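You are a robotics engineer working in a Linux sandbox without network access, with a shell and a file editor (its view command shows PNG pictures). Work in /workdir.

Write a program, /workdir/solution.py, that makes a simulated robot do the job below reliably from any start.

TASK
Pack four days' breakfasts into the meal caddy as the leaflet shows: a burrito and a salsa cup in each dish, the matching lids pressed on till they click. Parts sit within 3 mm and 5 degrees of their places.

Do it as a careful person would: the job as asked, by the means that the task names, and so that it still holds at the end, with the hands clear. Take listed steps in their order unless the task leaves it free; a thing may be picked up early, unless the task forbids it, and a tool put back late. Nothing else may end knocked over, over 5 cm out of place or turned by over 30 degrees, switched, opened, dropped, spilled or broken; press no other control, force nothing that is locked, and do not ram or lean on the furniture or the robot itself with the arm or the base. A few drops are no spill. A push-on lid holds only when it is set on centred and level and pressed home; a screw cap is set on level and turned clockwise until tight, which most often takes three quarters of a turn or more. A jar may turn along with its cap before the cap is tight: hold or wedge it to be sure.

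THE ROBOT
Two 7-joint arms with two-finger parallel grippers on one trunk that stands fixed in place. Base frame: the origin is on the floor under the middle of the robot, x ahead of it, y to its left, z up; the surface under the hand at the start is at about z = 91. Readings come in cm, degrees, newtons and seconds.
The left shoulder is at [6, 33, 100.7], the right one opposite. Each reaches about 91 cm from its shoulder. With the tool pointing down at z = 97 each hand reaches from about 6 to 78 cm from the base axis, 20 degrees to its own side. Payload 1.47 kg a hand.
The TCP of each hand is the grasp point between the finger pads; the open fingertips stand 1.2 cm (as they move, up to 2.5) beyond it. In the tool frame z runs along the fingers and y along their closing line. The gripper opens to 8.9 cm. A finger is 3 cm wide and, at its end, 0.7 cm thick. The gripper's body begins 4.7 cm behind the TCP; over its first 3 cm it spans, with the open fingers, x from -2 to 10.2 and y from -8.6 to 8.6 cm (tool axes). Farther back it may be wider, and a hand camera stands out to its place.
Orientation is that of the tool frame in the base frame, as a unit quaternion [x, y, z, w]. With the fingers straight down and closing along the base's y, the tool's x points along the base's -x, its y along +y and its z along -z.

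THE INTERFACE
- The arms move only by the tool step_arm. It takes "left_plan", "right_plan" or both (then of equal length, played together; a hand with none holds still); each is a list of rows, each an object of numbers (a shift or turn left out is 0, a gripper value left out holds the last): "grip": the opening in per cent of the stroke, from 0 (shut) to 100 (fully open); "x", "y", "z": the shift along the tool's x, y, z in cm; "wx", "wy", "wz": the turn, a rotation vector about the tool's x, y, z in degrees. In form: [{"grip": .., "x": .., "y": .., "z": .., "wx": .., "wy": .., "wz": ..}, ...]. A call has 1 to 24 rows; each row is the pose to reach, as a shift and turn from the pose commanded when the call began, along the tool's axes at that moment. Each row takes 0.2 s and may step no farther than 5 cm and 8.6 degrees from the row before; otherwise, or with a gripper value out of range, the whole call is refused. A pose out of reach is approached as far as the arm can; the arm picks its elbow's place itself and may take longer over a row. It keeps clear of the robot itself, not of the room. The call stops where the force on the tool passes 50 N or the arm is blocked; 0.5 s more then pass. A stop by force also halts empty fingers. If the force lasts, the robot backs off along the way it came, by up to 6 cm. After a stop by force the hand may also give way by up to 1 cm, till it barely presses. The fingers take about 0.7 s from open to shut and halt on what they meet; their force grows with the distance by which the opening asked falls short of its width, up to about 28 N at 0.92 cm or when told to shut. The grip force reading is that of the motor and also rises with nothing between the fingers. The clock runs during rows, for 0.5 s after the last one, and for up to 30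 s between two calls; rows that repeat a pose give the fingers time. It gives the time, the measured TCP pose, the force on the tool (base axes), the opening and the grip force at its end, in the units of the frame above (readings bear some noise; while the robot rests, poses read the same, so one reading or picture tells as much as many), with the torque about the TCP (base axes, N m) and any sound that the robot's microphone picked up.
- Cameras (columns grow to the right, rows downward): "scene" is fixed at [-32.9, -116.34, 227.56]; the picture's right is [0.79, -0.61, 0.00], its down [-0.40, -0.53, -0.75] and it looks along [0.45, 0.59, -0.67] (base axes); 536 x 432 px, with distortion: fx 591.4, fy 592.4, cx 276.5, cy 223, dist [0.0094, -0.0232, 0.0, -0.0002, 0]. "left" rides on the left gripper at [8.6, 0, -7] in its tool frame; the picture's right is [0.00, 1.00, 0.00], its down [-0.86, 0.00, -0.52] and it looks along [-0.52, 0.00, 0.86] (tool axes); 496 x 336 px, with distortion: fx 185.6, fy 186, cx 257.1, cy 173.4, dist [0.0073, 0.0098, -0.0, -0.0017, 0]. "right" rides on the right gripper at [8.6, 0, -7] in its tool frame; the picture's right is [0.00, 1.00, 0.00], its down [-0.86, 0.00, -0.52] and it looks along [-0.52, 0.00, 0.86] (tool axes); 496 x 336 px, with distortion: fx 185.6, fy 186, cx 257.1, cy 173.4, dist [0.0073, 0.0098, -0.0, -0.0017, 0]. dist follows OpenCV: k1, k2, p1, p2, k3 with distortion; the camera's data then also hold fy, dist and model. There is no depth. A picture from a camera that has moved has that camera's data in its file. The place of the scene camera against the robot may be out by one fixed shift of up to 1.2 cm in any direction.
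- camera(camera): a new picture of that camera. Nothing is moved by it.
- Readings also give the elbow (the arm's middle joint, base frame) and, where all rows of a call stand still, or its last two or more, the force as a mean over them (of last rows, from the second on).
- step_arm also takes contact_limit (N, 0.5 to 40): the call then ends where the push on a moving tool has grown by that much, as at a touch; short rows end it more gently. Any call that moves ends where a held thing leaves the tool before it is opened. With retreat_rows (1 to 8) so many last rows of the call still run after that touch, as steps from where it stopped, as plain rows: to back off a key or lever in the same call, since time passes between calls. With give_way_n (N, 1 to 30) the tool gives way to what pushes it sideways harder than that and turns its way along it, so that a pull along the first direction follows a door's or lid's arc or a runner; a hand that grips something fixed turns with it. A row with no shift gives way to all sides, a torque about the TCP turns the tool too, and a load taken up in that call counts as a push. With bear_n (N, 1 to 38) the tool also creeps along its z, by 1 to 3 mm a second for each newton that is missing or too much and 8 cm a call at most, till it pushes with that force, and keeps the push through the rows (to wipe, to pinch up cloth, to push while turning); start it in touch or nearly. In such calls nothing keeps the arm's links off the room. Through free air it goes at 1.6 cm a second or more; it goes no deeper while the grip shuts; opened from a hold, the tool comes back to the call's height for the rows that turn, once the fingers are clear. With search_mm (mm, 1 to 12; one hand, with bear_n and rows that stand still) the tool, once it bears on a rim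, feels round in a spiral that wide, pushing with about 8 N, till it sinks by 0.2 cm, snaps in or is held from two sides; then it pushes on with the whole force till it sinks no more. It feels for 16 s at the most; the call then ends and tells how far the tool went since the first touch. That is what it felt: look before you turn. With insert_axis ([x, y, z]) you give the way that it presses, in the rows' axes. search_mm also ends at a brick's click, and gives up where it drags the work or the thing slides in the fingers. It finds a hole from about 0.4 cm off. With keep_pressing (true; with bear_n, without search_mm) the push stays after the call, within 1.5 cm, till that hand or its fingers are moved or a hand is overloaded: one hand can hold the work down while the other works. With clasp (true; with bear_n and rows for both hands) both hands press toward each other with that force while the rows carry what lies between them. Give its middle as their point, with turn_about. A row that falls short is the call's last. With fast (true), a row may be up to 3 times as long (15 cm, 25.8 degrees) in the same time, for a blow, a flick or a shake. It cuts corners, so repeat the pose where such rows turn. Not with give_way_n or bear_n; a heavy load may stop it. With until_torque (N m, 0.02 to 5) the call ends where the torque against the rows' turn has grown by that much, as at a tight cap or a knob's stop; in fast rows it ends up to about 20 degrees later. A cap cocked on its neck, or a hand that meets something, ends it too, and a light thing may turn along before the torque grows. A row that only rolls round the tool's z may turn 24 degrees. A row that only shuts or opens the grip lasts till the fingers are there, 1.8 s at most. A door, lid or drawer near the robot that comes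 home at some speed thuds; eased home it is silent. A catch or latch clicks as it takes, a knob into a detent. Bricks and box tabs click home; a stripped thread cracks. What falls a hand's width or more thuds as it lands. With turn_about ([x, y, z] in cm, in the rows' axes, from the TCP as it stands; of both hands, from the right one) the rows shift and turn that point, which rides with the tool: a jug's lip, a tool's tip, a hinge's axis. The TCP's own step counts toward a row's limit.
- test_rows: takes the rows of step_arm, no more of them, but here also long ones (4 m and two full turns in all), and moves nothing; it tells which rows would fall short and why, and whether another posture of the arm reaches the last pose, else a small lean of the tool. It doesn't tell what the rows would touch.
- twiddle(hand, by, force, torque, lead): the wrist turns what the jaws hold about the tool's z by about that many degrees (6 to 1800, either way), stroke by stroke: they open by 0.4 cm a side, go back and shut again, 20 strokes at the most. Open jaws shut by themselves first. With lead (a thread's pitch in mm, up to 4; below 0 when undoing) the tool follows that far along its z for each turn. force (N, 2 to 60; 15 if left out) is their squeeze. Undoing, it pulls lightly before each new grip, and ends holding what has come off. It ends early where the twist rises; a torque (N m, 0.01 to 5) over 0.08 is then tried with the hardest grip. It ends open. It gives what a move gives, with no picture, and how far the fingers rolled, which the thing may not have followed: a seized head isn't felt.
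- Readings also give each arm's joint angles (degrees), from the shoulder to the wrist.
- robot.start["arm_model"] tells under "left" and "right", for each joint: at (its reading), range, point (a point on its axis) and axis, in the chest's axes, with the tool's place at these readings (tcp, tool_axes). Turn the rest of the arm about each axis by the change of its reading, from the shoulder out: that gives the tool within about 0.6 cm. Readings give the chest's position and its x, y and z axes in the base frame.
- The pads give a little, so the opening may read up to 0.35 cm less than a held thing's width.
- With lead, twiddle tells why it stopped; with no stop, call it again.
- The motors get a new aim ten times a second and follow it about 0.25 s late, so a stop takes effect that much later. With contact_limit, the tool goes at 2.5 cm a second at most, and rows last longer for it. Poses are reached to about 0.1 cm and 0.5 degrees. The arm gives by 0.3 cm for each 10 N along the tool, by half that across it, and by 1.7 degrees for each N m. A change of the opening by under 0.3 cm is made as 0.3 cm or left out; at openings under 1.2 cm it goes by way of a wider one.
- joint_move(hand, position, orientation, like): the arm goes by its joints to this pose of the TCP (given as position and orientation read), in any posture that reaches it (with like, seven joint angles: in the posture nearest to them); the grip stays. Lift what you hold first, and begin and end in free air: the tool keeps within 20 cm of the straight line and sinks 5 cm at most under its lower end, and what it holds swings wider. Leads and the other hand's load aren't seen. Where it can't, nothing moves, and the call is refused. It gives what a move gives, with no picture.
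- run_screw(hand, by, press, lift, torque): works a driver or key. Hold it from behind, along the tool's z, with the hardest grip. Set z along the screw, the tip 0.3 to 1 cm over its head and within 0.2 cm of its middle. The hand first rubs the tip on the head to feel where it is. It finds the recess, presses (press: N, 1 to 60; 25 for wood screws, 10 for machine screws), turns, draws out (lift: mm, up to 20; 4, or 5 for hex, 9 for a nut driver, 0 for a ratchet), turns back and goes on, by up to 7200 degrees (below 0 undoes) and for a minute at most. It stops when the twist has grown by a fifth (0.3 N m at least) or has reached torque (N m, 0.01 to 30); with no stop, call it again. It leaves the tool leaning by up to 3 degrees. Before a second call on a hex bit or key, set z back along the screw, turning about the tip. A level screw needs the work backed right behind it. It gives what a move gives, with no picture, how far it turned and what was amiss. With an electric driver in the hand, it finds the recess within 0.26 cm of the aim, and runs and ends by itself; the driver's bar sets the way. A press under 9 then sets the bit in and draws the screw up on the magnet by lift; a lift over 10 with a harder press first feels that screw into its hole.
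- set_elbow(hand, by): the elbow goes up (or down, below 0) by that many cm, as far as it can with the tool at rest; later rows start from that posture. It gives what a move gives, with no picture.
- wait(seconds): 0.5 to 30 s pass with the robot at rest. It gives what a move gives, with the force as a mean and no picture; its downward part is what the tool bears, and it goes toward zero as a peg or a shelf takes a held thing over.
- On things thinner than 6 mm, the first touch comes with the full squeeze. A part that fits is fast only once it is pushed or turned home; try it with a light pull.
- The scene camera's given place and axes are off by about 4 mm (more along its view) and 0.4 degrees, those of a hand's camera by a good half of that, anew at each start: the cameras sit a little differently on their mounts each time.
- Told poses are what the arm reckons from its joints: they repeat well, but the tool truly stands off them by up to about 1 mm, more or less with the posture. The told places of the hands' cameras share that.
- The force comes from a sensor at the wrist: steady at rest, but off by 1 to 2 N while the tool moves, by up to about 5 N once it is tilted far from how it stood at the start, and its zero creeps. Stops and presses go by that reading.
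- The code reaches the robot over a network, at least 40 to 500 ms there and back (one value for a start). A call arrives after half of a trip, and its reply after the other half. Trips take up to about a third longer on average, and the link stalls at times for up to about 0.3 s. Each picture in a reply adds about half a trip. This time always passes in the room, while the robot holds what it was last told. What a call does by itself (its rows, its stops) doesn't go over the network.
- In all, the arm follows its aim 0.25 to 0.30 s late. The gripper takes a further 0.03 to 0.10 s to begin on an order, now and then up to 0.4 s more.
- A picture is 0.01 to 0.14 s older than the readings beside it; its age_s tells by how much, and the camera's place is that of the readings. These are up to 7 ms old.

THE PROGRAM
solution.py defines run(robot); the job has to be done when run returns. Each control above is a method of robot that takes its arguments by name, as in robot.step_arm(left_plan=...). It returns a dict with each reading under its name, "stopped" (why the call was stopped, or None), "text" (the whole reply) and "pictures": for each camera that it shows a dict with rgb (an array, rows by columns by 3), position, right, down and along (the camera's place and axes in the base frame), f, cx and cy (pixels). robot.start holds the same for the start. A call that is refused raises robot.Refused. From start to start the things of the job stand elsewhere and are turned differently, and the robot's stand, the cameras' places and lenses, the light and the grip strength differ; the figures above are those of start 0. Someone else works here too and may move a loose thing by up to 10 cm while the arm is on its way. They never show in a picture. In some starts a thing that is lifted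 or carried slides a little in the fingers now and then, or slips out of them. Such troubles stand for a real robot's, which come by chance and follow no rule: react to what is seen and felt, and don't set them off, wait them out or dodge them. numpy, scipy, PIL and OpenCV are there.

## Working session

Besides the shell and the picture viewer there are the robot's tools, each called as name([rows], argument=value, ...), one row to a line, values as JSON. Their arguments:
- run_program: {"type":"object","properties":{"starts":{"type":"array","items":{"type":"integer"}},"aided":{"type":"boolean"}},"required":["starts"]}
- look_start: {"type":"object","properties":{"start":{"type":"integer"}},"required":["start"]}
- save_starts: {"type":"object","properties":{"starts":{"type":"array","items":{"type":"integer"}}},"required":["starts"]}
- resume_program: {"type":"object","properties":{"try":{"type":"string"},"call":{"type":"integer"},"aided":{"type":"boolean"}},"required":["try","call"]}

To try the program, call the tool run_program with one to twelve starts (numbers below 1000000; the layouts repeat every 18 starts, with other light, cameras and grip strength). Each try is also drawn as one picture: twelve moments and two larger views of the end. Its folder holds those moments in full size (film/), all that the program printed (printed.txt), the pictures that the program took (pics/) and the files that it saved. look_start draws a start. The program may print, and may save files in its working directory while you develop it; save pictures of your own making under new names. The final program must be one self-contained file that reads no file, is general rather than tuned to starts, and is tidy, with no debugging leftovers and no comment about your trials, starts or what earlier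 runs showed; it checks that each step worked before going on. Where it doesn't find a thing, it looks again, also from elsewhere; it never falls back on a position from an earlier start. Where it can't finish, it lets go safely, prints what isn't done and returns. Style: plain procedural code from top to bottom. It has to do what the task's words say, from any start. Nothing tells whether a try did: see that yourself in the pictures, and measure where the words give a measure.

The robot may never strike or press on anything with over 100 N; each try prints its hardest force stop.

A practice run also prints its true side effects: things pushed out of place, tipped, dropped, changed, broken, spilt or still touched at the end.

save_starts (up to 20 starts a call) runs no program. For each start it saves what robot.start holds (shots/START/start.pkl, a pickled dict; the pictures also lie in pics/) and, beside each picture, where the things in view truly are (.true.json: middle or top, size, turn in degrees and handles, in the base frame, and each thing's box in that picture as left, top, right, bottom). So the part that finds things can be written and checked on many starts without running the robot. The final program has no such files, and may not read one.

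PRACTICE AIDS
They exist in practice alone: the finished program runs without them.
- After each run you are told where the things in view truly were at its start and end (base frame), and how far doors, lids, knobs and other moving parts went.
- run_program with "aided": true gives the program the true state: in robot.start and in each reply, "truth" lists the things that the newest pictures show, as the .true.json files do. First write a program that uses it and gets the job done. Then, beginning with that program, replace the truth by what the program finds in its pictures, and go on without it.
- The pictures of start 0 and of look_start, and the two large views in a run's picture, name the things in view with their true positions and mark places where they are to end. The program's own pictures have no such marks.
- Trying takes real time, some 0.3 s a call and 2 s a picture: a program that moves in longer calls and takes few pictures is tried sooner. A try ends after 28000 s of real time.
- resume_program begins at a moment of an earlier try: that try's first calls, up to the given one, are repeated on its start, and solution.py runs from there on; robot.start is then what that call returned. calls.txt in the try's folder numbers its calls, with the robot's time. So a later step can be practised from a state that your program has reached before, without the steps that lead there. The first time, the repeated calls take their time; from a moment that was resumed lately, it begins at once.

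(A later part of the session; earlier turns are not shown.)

```bash
cd /workdir && cat tmp/geo.py && cat tmp/cam.py && cat tmp/truth.py
```

```text
"""offline: joint fit of geometry + mounts + poses"""
import sys; sys.path.insert(0,'/workdir/tmp')
import numpy as np, cv2, pickle
from scipy.spatial.transform import Rotation as Rot
from scipy.ndimage import map_coordinates, gaussian_filter1d, uniform_filter1d
from scipy.optimize import least_squares
from truth import truth
from cam import save
np.set_printoptions(suppress=True,precision=3,linewidth=200)
G=dict(dw=2.7,dl=9.2,dr=.9,dbw=2.7,dbl=9.2,lw=3.0,ll=9.5,lr=1.2,lh=.6,tw=2.15,tl=1.6,tz=3.4,pitch=8.8,cw=2.85,ch=.85,cy=-10.2,cz=.4,disc=1.8,cupz=3.5,foot=1.55,neck=2.0,bl=5.6,bw=2.1,bh=1.8,be=1.3,bk=.55,fw=1.5,ft=.65,fz=0.,fc=.15)
def ring(w,l,r,z):
    a=np.radians(np.arange(0,91,22.5)); q=np.c_[w-r+r*np.cos(a),l-r+r*np.sin(a)]
    q=np.vstack([q*s for s in((1,1),(1,-1),(-1,1),(-1,-1))]); return np.c_[q,np.full(len(q),z)]
def tip(g): return np.sqrt(5.5**2-(g/2-.9)**2)-2.96
COL=['red','yellow','green','blue']
def parts(kind,col,g,gap=0):
    g=type('o',(),g)
    if kind=='dish': return [(np.vstack([ring(g.dw,g.dl,g.dr,2.2),ring(g.dbw,g.dbl,g.dr,0)]),col)]
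    if kind=='lid': return [(np.vstack([ring(g.lw,g.ll,g.lr,g.lh),ring(g.lw,g.ll,g.lr,0)]),col),(ring(g.tw,g.tl,.01,g.tz),col)]
    if kind=='caddy': return [(ring(g.cw,g.ch,.01,g.cz)+[(i-1.5)*g.pitch,g.cy,0],c) for i,c in enumerate(COL)]
    if kind=='cup': return [(ring(g.disc,g.disc,g.disc,g.cupz),col),(np.vstack([ring(g.foot,g.foot,g.foot,0),ring(g.neck,g.neck,g.neck,3.)]),col)]
    if kind=='burrito':
        a=np.radians(np.arange(0,360,15)); v=[]
        for t in np.radians([0,30,60,90]):
            k=g.bk+(1-g.bk)*np.cos(t); y=g.bl-g.be+g.be*np.sin(t)
            for s in (1,-1): v.append(np.c_[k*g.bw*np.cos(a),np.full(len(a),s*y),1.8+k*g.bh*np.sin(a)])
        return [(np.vstack(v),'cream')]
    if kind=='hand':
        z=tip(gap)+g.fz
        return [(np.array([[x*a,s*(gap/2+t),z-b] for x in(1,-1) for t in(0,g.ft) for a,b in((g.fw-g.fc,0),(g.fw,g.fc),(g.fw,3.5))]),'black') for s in(1,-1)]
def boxes(kind,gap=0):
    if kind=='dish': return [((0,0,1.1),(2.7,9.2,1.1))]
    if kind=='lid': return [((0,0,1.7),(3,9.5,1.7))]
    if kind=='cup': return [((0,0,1.75),(2.1,2.1,1.75))]
    if kind=='burrito': return [((0,0,1.8),(2,5.5,1.7))]
    if kind=='caddy': return [((0,-8.5,.9),(16.3,.45,.5))]+[((s*18.6,1.3,3),(.5,5.5,1.5)) for s in(1,-1)]
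    z=tip(gap); return [((0,s*(gap/2+.6),z-2),(1.6,.7,2.1)) for s in(1,-1)]+[((0,s*(gap/2+1.5),z-6),(1.6,3.3,2.6)) for s in(1,-1)]+[((0,0,-8),(3.5,9,3.4))]
def T_(p,R):
    T=np.eye(4); T[:3,:3]=R; T[:3,3]=p; return T
def tw(x): return T_(x[:3],Rot.from_rotvec(x[3:6]).as_matrix())
def ap(T,P): return P@T[:3,:3].T+T[:3,3]
def pix(v,X):
    x=X[:,0]/X[:,2]; y=X[:,1]/X[:,2]; k1,k2,p1,p2,k3=v['dist']; r2=x*x+y*y; s=1+k1*r2+k2*r2*r2
    return np.c_[v['f']*(x*s+2*p1*x*y+p2*(r2+2*x*x))+v['cx'],v['fy']*(y*s+p1*(r2+2*y*y)+2*p2*x*y)+v['cy']]
def balance(rgb):
    f=rgb.astype(np.float32); mx=f.max(2); mn=f.min(2); m=(mx-mn<.25*mx)&(mn>90)&(mx<250)
    k=np.median(f[m]/f[m].mean(1,keepdims=True),0); return f/k
def member(c,col):
    r,g,b=c[...,0],c[...,1],c[...,2]; m=c.max(-1)+12
    ramp=lambda x,a,b_:np.clip((x-a)/(b_-a),0,1)
    if col=='red': return ramp((r-np.maximum(g,b)-np.maximum(g-b,0))/m,.1,.3)
    if col=='yellow': return ramp((np.minimum(r,g)-b-2*np.maximum(g-r,0))/m,.15,.35)
    if col=='green': return ramp((g-np.maximum(r,b))/m,.04,.2)
    if col=='blue': return ramp((b-np.maximum(r,g))/m,.08,.28)
    if col=='cream': return ramp(c.min(-1)/m,.3,.5)*ramp((r-b)/m,.04,.1)
    if col=='black': return ramp(m,110,75)*ramp(c.max(-1)-c.min(-1),35,20)
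def hidden(eye,X,T,c,h):
    Ti=np.linalg.inv(T); e=ap(Ti,eye[None])-c; d=ap(Ti,X)-c-e; d[np.abs(d)<1e-9]=1e-9
    a=(-np.array(h)-e)/d; b=(np.array(h)-e)/d; lo=np.minimum(a,b).max(1); hi=np.maximum(a,b).min(1)
    return (lo<hi)&(lo<1)&(hi>0)
MODE=sys.argv[2] if len(sys.argv)>2 else 'rgb'
def edges(v,C,T,V,col,occ,R):
    X=ap(np.linalg.inv(C)@T,V)
    if X[:,2].min()<1: return None
    n=X[:,:2]/X[:,2:]; h=cv2.convexHull(n.astype(np.float32),returnPoints=False)[:,0]; h2=np.roll(h,-1)
    L=np.linalg.norm(n[h2]-n[h],axis=1)*v['f']; cum=np.r_[0,np.cumsum(L)]; s=np.arange(1,cum[-1],3.); k=np.searchsorted(cum,s,'right')-1
    t=(s-cum[k])/L[k]; i,j=h[k],h2[k]; t=t*X[i,2]/(t*X[i,2]+(1-t)*X[j,2])
    Xs=X[i]+t[:,None]*(X[j]-X[i]); u=pix(v,Xs); d=pix(v,Xs+1e-3*(X[j]-X[i]))-u; d/=np.linalg.norm(d,axis=1,keepdims=True)+1e-12; nr=np.c_[d[:,1],-d[:,0]]
    ok=(u>6).all(1)&(u<[490,330]).all(1)
    W=ap(C,Xs)
    for To,c,hh in occ: ok&=~hidden(C[:3,3],W,To,c,hh)
    i,j,t,u,d,nr=[a[ok] for a in(i,j,t,u,d,nr)]
    if not len(u): return None
    o=np.arange(-R-3,R+3.01,.5)
    q=(u[:,None]+o[None,:,None]*nr[:,None])
    c=sum(cv2.remap(v['img'],(q+a*d[:,None]).astype(np.float32),None,cv2.INTER_LINEAR,borderMode=cv2.BORDER_REPLICATE) for a in(-1,0,1))/3
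    m=uniform_filter1d(member(c,col),3,axis=1); resp=(np.roll(m,3,1)-np.roll(m,-4,1))[:,6:-6]
    b=np.argmax(resp*(1-.3*(o[6:-6]/R)**2),1); ar=np.arange(len(u)); good=resp[ar,b]>.45; b+=6
    if MODE=='chroma' and col not in('black',): c=c-c.mean(-1,keepdims=True)
    dirn=c[ar,b-4]-c[ar,b+4]; gr=-gaussian_filter1d((c*dirn[:,None]).sum(-1),1,axis=1,order=1)
    w=b[:,None]+np.arange(-3,4); b=b+np.argmax(gr[ar[:,None],w],1)-3
    g0,g1,g2=gr[ar,b-1],gr[ar,b],gr[ar,b+1]; off=o[b]+.5*np.clip(.5*(g0-g2)/np.minimum(g0-2*g1+g2,-1e-6),-1,1)
    return dict(i=i[good],j=j[good],t=t[good],q=(u+off[:,None]*nr)[good],n=nr[good],u=u,off=off[good])
if __name__=='__main__':
    run=sys.argv[1]; log=pickle.load(open(f'/workdir/runs/{run}/log.pkl','rb')); st=int(run.split('start')[1])
    views=[]; Ms={'left':[],'right':[]}
    for tag,h,p,r in log:
        v=dict(p,hand=h,img=balance(p['rgb']),gap=r[h+'_finger_gap'],C=T_(p['position'],Rot.from_matrix(np.c_[p['right'],p['down'],p['along']]).as_matrix()))
        Ms[h].append(np.linalg.inv(T_(r[h+'_position'],Rot.from_quat(r[h+'_orientation']).as_matrix()))@v['C']); views.append(v)
    M={h:T_(np.mean([m[:3,3] for m in Ms[h]],0),Rot.from_matrix([m[:3,:3] for m in Ms[h]]).mean().as_matrix()) for h in Ms}
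    for h in M: print(h,M[h][:3,3],Rot.from_matrix(M[h][:3,:3]).as_euler('zyx',degrees=True),np.std([m[:3,3] for m in Ms[h]],0))
    things=[]
    for t in truth(st):
        kind=t['name'].split()[-1]; things.append(dict(kind=kind,col=t['name'].split()[0],z=t['foot_top_z'][0],x=np.array([*t['centre'][:2],np.radians(t['yaw']-(90 if kind=='burrito' else 0))])))
        things[-1]['x0']=things[-1]['x'].copy()
    mount={h:np.zeros(6) for h in M}; keys=list(G); bias=np.zeros(3)
    pose=lambda th,x:T_([x[0],x[1],th['z']],Rot.from_rotvec([0,0,x[2]]).as_matrix())
    for it,R in enumerate((9,6,4,3,2,2)):
        obs=[]
        for v in views:
            C=v['C']@tw(mount[v['hand']]); tool=v['C']@np.linalg.inv(M[v['hand']]); v['tool']=tool
            for k,th in enumerate(things):
                if np.linalg.norm(th['x'][:2]-C[:2,3])>28: continue
                occ=[(pose(o,o['x']),c,h) for o in things if o is not th or o['kind']=='caddy' for c,h in boxes(o['kind'])]+[(tool,c,h) for c,h in boxes('hand',v['gap'])]
                for pi,(V,col) in enumerate(parts(th['kind'],th['col'],G)):
                    oc=occ+([(pose(th,th['x']),(0,0,3.2),(2.1,2.1,.3))] if th['kind']=='cup' and pi==1 else [])
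                    e=edges(v,C,pose(th,th['x']),V,col,oc,R)
                    if e and len(e['q']): obs.append((v,k,pi,e))
            z=tip(v['gap'])
            for pi,(V,col) in enumerate(parts('hand',None,G,v['gap'])):
                e=edges(v,C,tool,V,col,[(tool,(0,0,z-4),(2,9,1.2))],R)
                if e and len(e['q']): obs.append((v,-1,pi,e))
        def unpack(x):
            return dict(zip(keys,x[:len(keys)])),{h:x[len(keys)+6*a:len(keys)+6*a+6] for a,h in enumerate(M)},x[len(keys)+12:-3].reshape(-1,3),x[-3:]
        def res(x,split=False):
            g,mo,xs,bi=unpack(x); out=[]; cache={}; Ts=[pose(th,xx) for th,xx in zip(things,xs)]; mt={h:tw(mo[h]) for h in mo}
            for v,k,pi,e in obs:
                kind=things[k]['kind'] if k>=0 else 'hand'; key=(kind,v['gap'] if k<0 else 0)
                if key not in cache: cache[key]=parts(kind,None,g,v['gap'])
                V=cache[key][pi][0]; P=V[e['i']]+e['t'][:,None]*(V[e['j']]-V[e['i']])
                u=pix(v,ap(np.linalg.inv(v['C']@mt[v['hand']])@(Ts[k] if k>=0 else v['tool']),P))
                out.append((((e['q']-u)*e['n']).sum(1)-(bi[0] if kind in('dish','lid','caddy','cup') else 0))*(.5 if kind=='burrito' else 1))
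            if split: return out
            r=np.concatenate(out); sc=max(.5,R/4); r=np.sign(r)*sc*np.sqrt(np.log1p((r/sc)**2))
            return np.r_[r,(x[:len(keys)]-x0[:len(keys)])*(300 if it<2 else 3)]
        x0=np.r_[[G[k] for k in keys],mount['left'],mount['right'],np.concatenate([t['x'] for t in things]),bias]
        x=least_squares(res,x0,max_nfev=6,x_scale='jac').x
        G,mount,xs,bias=unpack(x)
        for th,xx in zip(things,xs): th['x']=xx
    print({k:round(float(v),3) for k,v in G.items()},'bias',bias[0])
    for h in mount: print(h,mount[h][:3],np.degrees(mount[h][3:]))
    print(' | '.join('%s %s'%(th['kind'],np.round((th['x']-th['x0'])*[1,1,57.3],2)) for th in things))
    rs=res(x,True); by={}
    for (v,k,pi,e),r in zip(obs,rs): by.setdefault((things[k]['kind'] if k>=0 else 'hand',pi),[]).append(r)
    print({k:(sum(map(len,r)),round(float(1.48*np.median(np.abs(np.concatenate(r)))),2)) for k,r in by.items()})
    pickle.dump((views,M,mount,things,G),open(f'/workdir/tmp/geo_{st}.pkl','wb'))
    ims=[]
    for v in views:
        im=cv2.resize(v['rgb'],None,fx=2,fy=2,interpolation=cv2.INTER_CUBIC)
        for (vv,k,pi,e),r in zip(obs,rs):
            if vv is v:
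                for q in e['u']: cv2.circle(im,tuple(np.int32(q*2+1)),0,(255,255,255),-1)
                for q,rr in zip(e['q'],r): cv2.circle(im,tuple(np.int32(q*2+1)),1,(0,255,255) if abs(rr)<.7 else (255,0,255),-1)
        ims.append(im[::-1,::-1])
    pickle.dump(ims,open('/workdir/tmp/ims.pkl','wb'))
import numpy as np, cv2, pickle, json
def project(p, P):
    P=np.asarray(P,float); d=P-p['position']
    z=d@p['along']; x=(d@p['right'])/z; y=(d@p['down'])/z
    k1,k2,p1,p2,k3=p['dist']; r2=x*x+y*y; s=1+k1*r2+k2*r2*r2+k3*r2**3
    xd=x*s+2*p1*x*y+p2*(r2+2*x*x); yd=y*s+p1*(r2+2*y*y)+2*p2*x*y
    uv=np.stack([p['f']*xd+p['cx'],p['fy']*yd+p['cy']],-1)
    uv[(z<=0.1)|(r2>4)]=-1000
    return uv
def ray(p,uv):
    K=np.array([[p['f'],0,p['cx']],[0,p['fy'],p['cy']],[0,0,1]])
    n=cv2.undistortPoints(np.asarray(uv,float).reshape(-1,1,2),K,np.array(p['dist'],float)).reshape(-1,2)
    return n[:,:1]*p['right']+n[:,1:]*p['down']+p['along']
def back(p,uv,z):
    r=ray(p,uv); return p['position']+r*((z-p['position'][2])/r[:,2:])
def plane(p,o,ex,ey,w,h,res):
    u,v=np.meshgrid(np.arange(w)*res,np.arange(h)*res)
    P=np.array(o)+u[...,None]*np.array(ex)+v[...,None]*np.array(ey)
    uv=project(p,P).astype(np.float32)
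    return cv2.remap(p['rgb'],uv[...,0],uv[...,1],cv2.INTER_CUBIC)
def top(p,z=91,x0=20,x1=100,y0=-80,y1=80,res=.2):
    return plane(p,[x1,y1,z],[0,-1,0],[-1,0,0],int((y1-y0)/res),int((x1-x0)/res),res)
def load(path):
    d=json.load(open(path[:-4]+'.json'))
    for k in('position','right','down','along','dist'): d[k]=np.array(d[k],float)
    d['rgb']=cv2.imread(path)[...,::-1].copy(); return d
def save(n,im): cv2.imwrite(n,np.ascontiguousarray(im[...,::-1]) if im.ndim==3 else im)
def start(i): return pickle.load(open(f'/workdir/shots/{i}/start.pkl','rb'))
import json,pickle,glob
def truth(i):
    th={}
    for c in ['scene','left','right']:
        for t in json.load(open(f'/workdir/shots/{i}/pics/000_{c}.true.json'))['things']:
            th[(t['name'],tuple(t['centre']))]=t
    return [th[k] for k in sorted(th)]
```

resume_program(try="006_start13", call=61, aided=true)

```text
start 13: the program ran to its end; ended at 140 s after 38 calls; force stops 0; side effects: none; picture: runs/007_start13/film.png
truly, at the start (base frame, cm): meal caddy middle [46.9, 6.5, 93.2], turned -88.0 degrees; red burrito dish middle [63.6, 51.8, 92.1], turned -90.0 degrees; yellow burrito dish middle [59.5, 33.9, 92.1], turned -89.0 degrees; green burrito dish middle [62.1, 65.3, 92.1], turned 52.0 degrees; blue burrito dish middle [60.8, 43.0, 92.1], turned -87.0 degrees; chilled burrito middle [39.7, 57.5, 93.2], turned -5.0 degrees; chilled burrito middle [38.8, 50.3, 93.2], turned -9.0 degrees; chilled burrito middle [37.9, 43.0, 93.2], turned -6.0 degrees; chilled burrito middle [37.0, 35.8, 93.2], turned -8.0 degrees; red salsa cup middle [34.2, -20.9, 92.7], turned -140.0 degrees; green salsa cup middle [38.5, -41.4, 92.7], turned -52.0 degrees; red salsa cup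 middle [30.6, 7.6, 92.7], turned -108.0 degrees; green salsa cup middle [40.6, -49.4, 92.7], turned -59.0 degrees; red dome lid middle [54.7, -27.4, 92.7], turned -86.0 degrees; yellow dome lid middle [58.0, -47.4, 92.7], turned -66.0 degrees; green dome lid middle [53.2, -18.3, 92.7], turned -91.0 degrees
truly, at the end (base frame, cm): meal caddy middle [46.9, 6.5, 93.2], turned -88.0 degrees; red burrito dish middle [63.6, 51.8, 92.1], turned -90.0 degrees; yellow burrito dish middle [47.8, 10.9, 93.3], turned -88.0 degrees; green burrito dish middle [62.1, 65.3, 92.1], turned 52.0 degrees; blue burrito dish middle [60.8, 43.0, 92.1], turned -87.0 degrees; chilled burrito middle [39.7, 57.5, 93.2], turned -5.0 degrees; chilled burrito middle [38.8, 50.3, 93.2], turned -9.0 degrees; chilled burrito middle [37.9, 43.0, 93.2], turned -6.0 degrees; chilled burrito middle [44.9, 10.9, 94.4], turned 1.0 degrees; red salsa cup middle [34.2, -20.9, 92.7], turned -140.0 degrees; green salsa cup middle [54.1, 11.2, 94.3], turned -51.0 degrees; red salsa cup middle [30.6, 7.6, 92.7], turned -108.0 degrees; green salsa cup middle [40.6, -49.4, 92.7], turned -59.0 degrees; red dome lid middle [54.7, -27.4, 92.7], turned -86.0 degrees; yellow dome lid middle [47.8, 10.9, 95.5], turned -88.0 degrees; green dome lid middle [53.2, -18.3, 92.7], turned -91.0 degrees
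```

View /workdir/tmp/layouts.png

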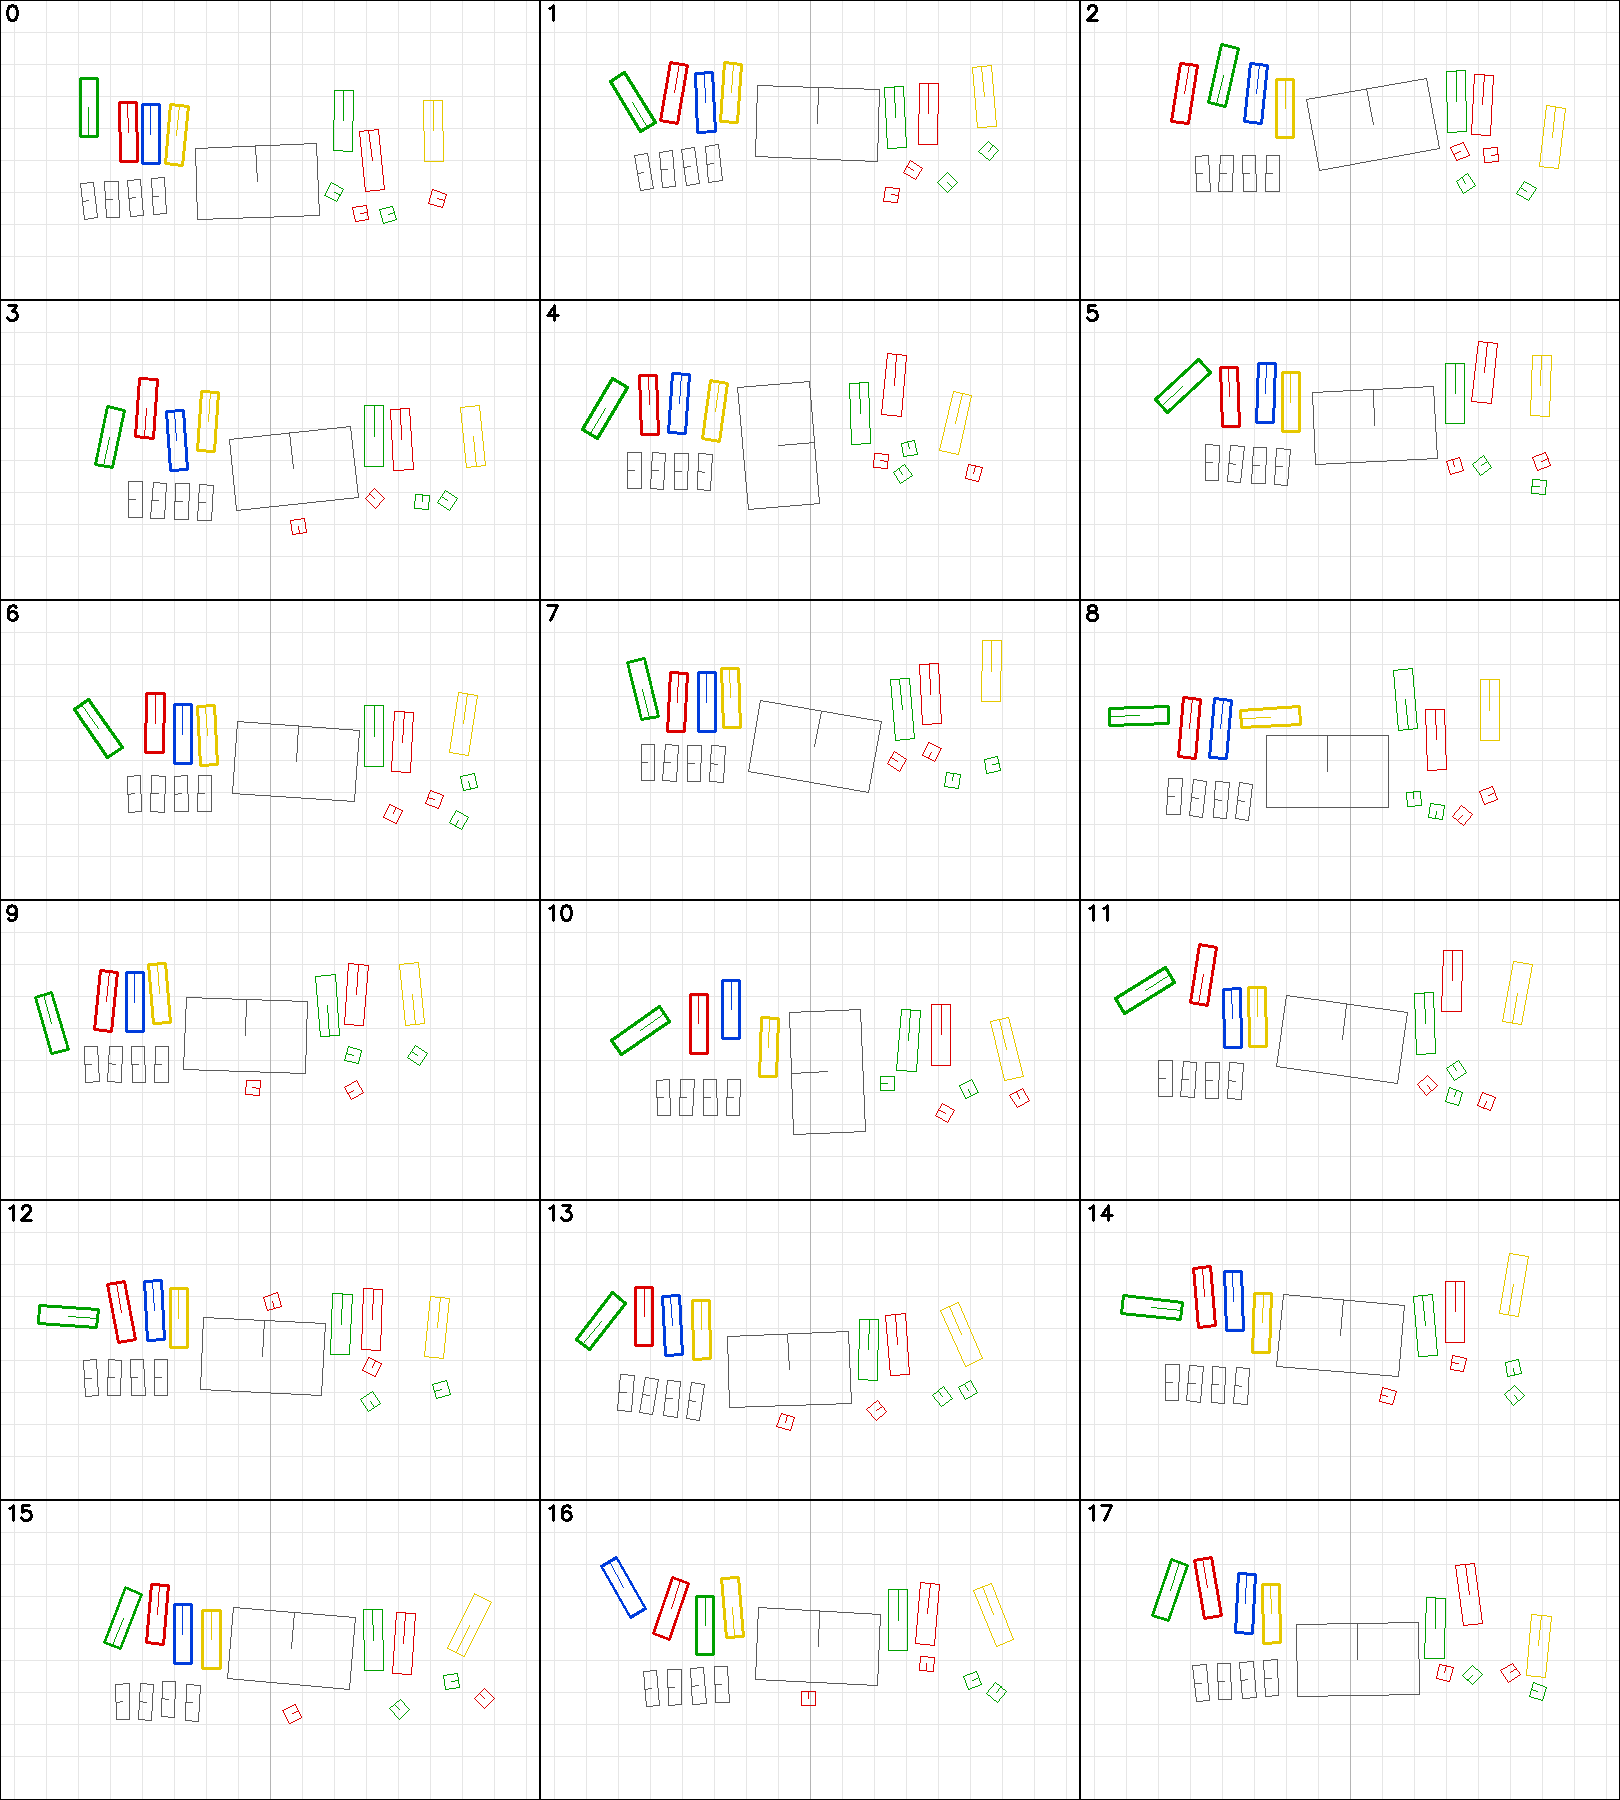

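View /workdir/start0/pics/000_scene.png

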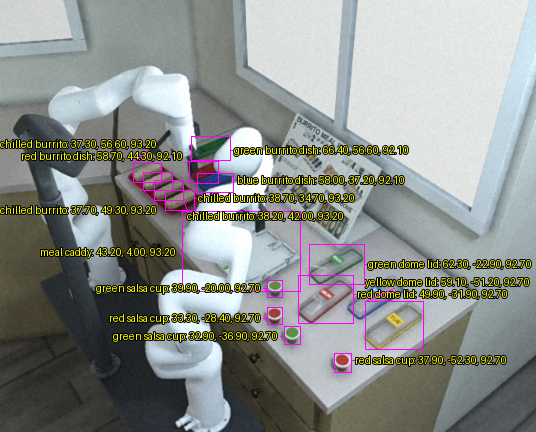

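```bash
cd /workdir && cat runs/007_start13/out.txt | cut -c1-700
```

```text
(0, 0, 0) [47.72 10.81 97.68] err [ 0.02 -0.02  0.28] [ 0.23  0.23 -0.33] F [-0.2, 0.0, 0.3] [-0.02, -0.02, 0.0] gap 5.4 22.5 stopped in row 14 (right hand): the force on the tool changed by as much as was asked; the commanded pose now lies on the row's line, as far along as the tool got t 90.2 
(0.15, 0, 0) [47.83 10.83 97.68] err [-0.02  0.    0.28] [ 0.23  0.23 -0.33] F [-0.1, 0.2, 0.2] [-0.02, 0.03, 0.0] gap 5.4 21.7 stopped in row 13 (right hand): the force on the tool changed by as much as was asked; the commanded pose now lies on the row's line, as far along as the tool got t 95.1 
(0.3, 0, 0) [47.96 10.84 98.1 ] err [-0.04  0.01  0.7 ] [ 0.22  0.46 -0.33] F [0.3, -0.1, 0.3] [-0.01, 0.11, 0.01] gap 5.4 22.3 stopped in row 9 (right hand): the force on the tool changed by as much as was asked; the commanded pose now lies on the row's line, as far along as the tool got t 99.2 
(0, 0.15, 0) [47.71 11.03 98.17] err [0.01 0.05 0.77] [ 0.23  0.23 -0.44] F [-0.2, 0.1, 0.3] [-0.05, -0.03, -0.01] gap 5.4 22.0 stopped in row 8 (right hand): the force on the tool changed by as much as was asked; the commanded pose now lies on the row's line, as far along as the tool got t 103.0 
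(0, 0.3, 0) [47.72 11.16 98.18] err [0.02 0.03 0.78] [ 0.23  0.23 -0.44] F [-0.1, 0.0, 0.3] [-0.03, -0.02, -0.01] gap 5.4 22.3 stopped in row 9 (right hand): the force on the tool changed by as much as was asked; the commanded pose now lies on the row's line, as far along as the tool got t 107.0 
(0, -0.2, 0) [47.69 10.65 98.16] err [-0.01  0.02  0.76] [ 0.34  0.12 -0.33] F [0.0, 0.1, 0.6] [-0.02, -0.03, 0.0] gap 5.4 22.2 stopped in row 9 (right hand): the force on the tool changed by as much as was asked; the commanded pose now lies on the row's line, as far along as the tool got t 111.1 
(0, 0, 1.2) [47.69 10.83 98.14] err [-0.01  0.    0.74] [ 0.23  0.12 -0.04] F [0.3, 0.2, 0.4] [-0.04, -0.01, 0.01] gap 5.4 22.1 stopped in row 9 (right hand): the force on the tool changed by as much as was asked; the commanded pose now lies on the row's line, as far along as the tool got t 115.2 
(0, 0, 0) [47.7  10.85 97.68] err [0.   0.02 0.28] [ 0.23  0.23 -0.1 ] F [0.1, 0.1, 0.2] [-0.05, 0.01, 0.01] gap 5.4 22.0 stopped in row 14 (right hand): the force on the tool changed by as much as was asked; the commanded pose now lies on the row's line, as far along as the tool got t 120.2 
   truth yellow burrito dish [47.7, 10.9, 93.3] -88.0 0 [92.2, 94.4] [5.4, 18.4, 2.2]
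   truth yellow dome lid [47.7, 10.8, 96.7] -88.0 0 [95.0, 98.4] [6.0, 19.0, 3.4]
go [47.69 10.86 97.68] err [-0.01  0.03  0.28] [ 0.23  0.23 -0.1 ] F [0.2, 0.2, 0.0] [-0.03, 0.04, 0.01] gap 5.4 22.8 stopped in row 13 (right hand): the force on the tool changed by as much as was asked; the commanded pose now lies on the row's line, as far along as the tool got t 124.4 
go g1.50 [ 47.77  10.85 102.06] err [ 0.    0.02 -0.02] [-0.14  0.34 -0.43] F [0.1, 0.1, -0.3] [-0.01, 0.02, -0.02] gap 1.48 0.1  t 128.3 
go [ 47.75  10.89 100.7 ] err [-0.02  0.06  0.02] [-0.17  0.34 -0.32] F [0.1, 0.1, -0.1] [-0.01, 0.02, -0.03] gap 1.48 0.1  t 129.1 
go [ 47.72  10.83 100.23] err [-0.05 -0.    0.65] [-0.17  0.34 -0.32] F [-0.2, -0.2, 0.5] [-0.01, 0.0, -0.02] gap 1.48 0.1 stopped in row 8 (right hand): the force on the tool changed by as much as was asked; the commanded pose now lies on the row's line, as far along as the tool got t 131.4 
press14 [ 47.73  10.88 100.22] err [-0.04  0.05  1.74] [ 0.09 -0.27 -0.37] F [-0.4, -0.6, 2.0] [-0.04, 0.02, -0.02] gap 1.48 0.1 stopped in row 14 (right hand): the force on the tool changed by as much as was asked; the commanded pose now lies on the row's line, as far along as the tool got t 134.9 
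press18 [ 47.73  10.91 100.11] err [-0.04  0.08  1.63] [-0.1  -0.27 -0.54] F [-0.4, -0.3, 0.6] [-0.03, 0.01, -0.03] gap 1.48 0.0 stopped in row 18 (right hand): the force on the tool changed by as much as was asked; the commanded pose now lies on the row's line, as far along as the tool got t 139.1 {'heard': 'snap'}
go [ 47.69  10.84 105.06] err [-0.08  0.01 -0.02] [ 0.19  0.35 -0.34] F [-0.1, 0.0, -0.3] [-0.01, -0.02, -0.03] gap 1.48 0.0  t 140.1 
   truth yellow burrito dish [47.8, 10.9, 93.3] -88.0 0 [92.2, 94.4] [5.4, 18.4, 2.2]
   truth yellow dome lid [47.8, 10.9, 95.5] -88.0 0 [93.8, 97.2] [6.0, 19.0, 3.4]
{'stopped': None, 'text': 'right hand would fall short: row 2 (row 2: the arm is stretched; short by 11.2 cm and 9.0 degrees; no clear posture reaches the last pose from here)', 'right hand would fall short': 'row 2 (row 2: the arm is stretched; short by 11.2 cm and 9.0 degrees; no clear posture reaches the last pose from here)'}
{'stopped': None, 'text': 'every row is in reach', 'every row is in reach': ''}
```

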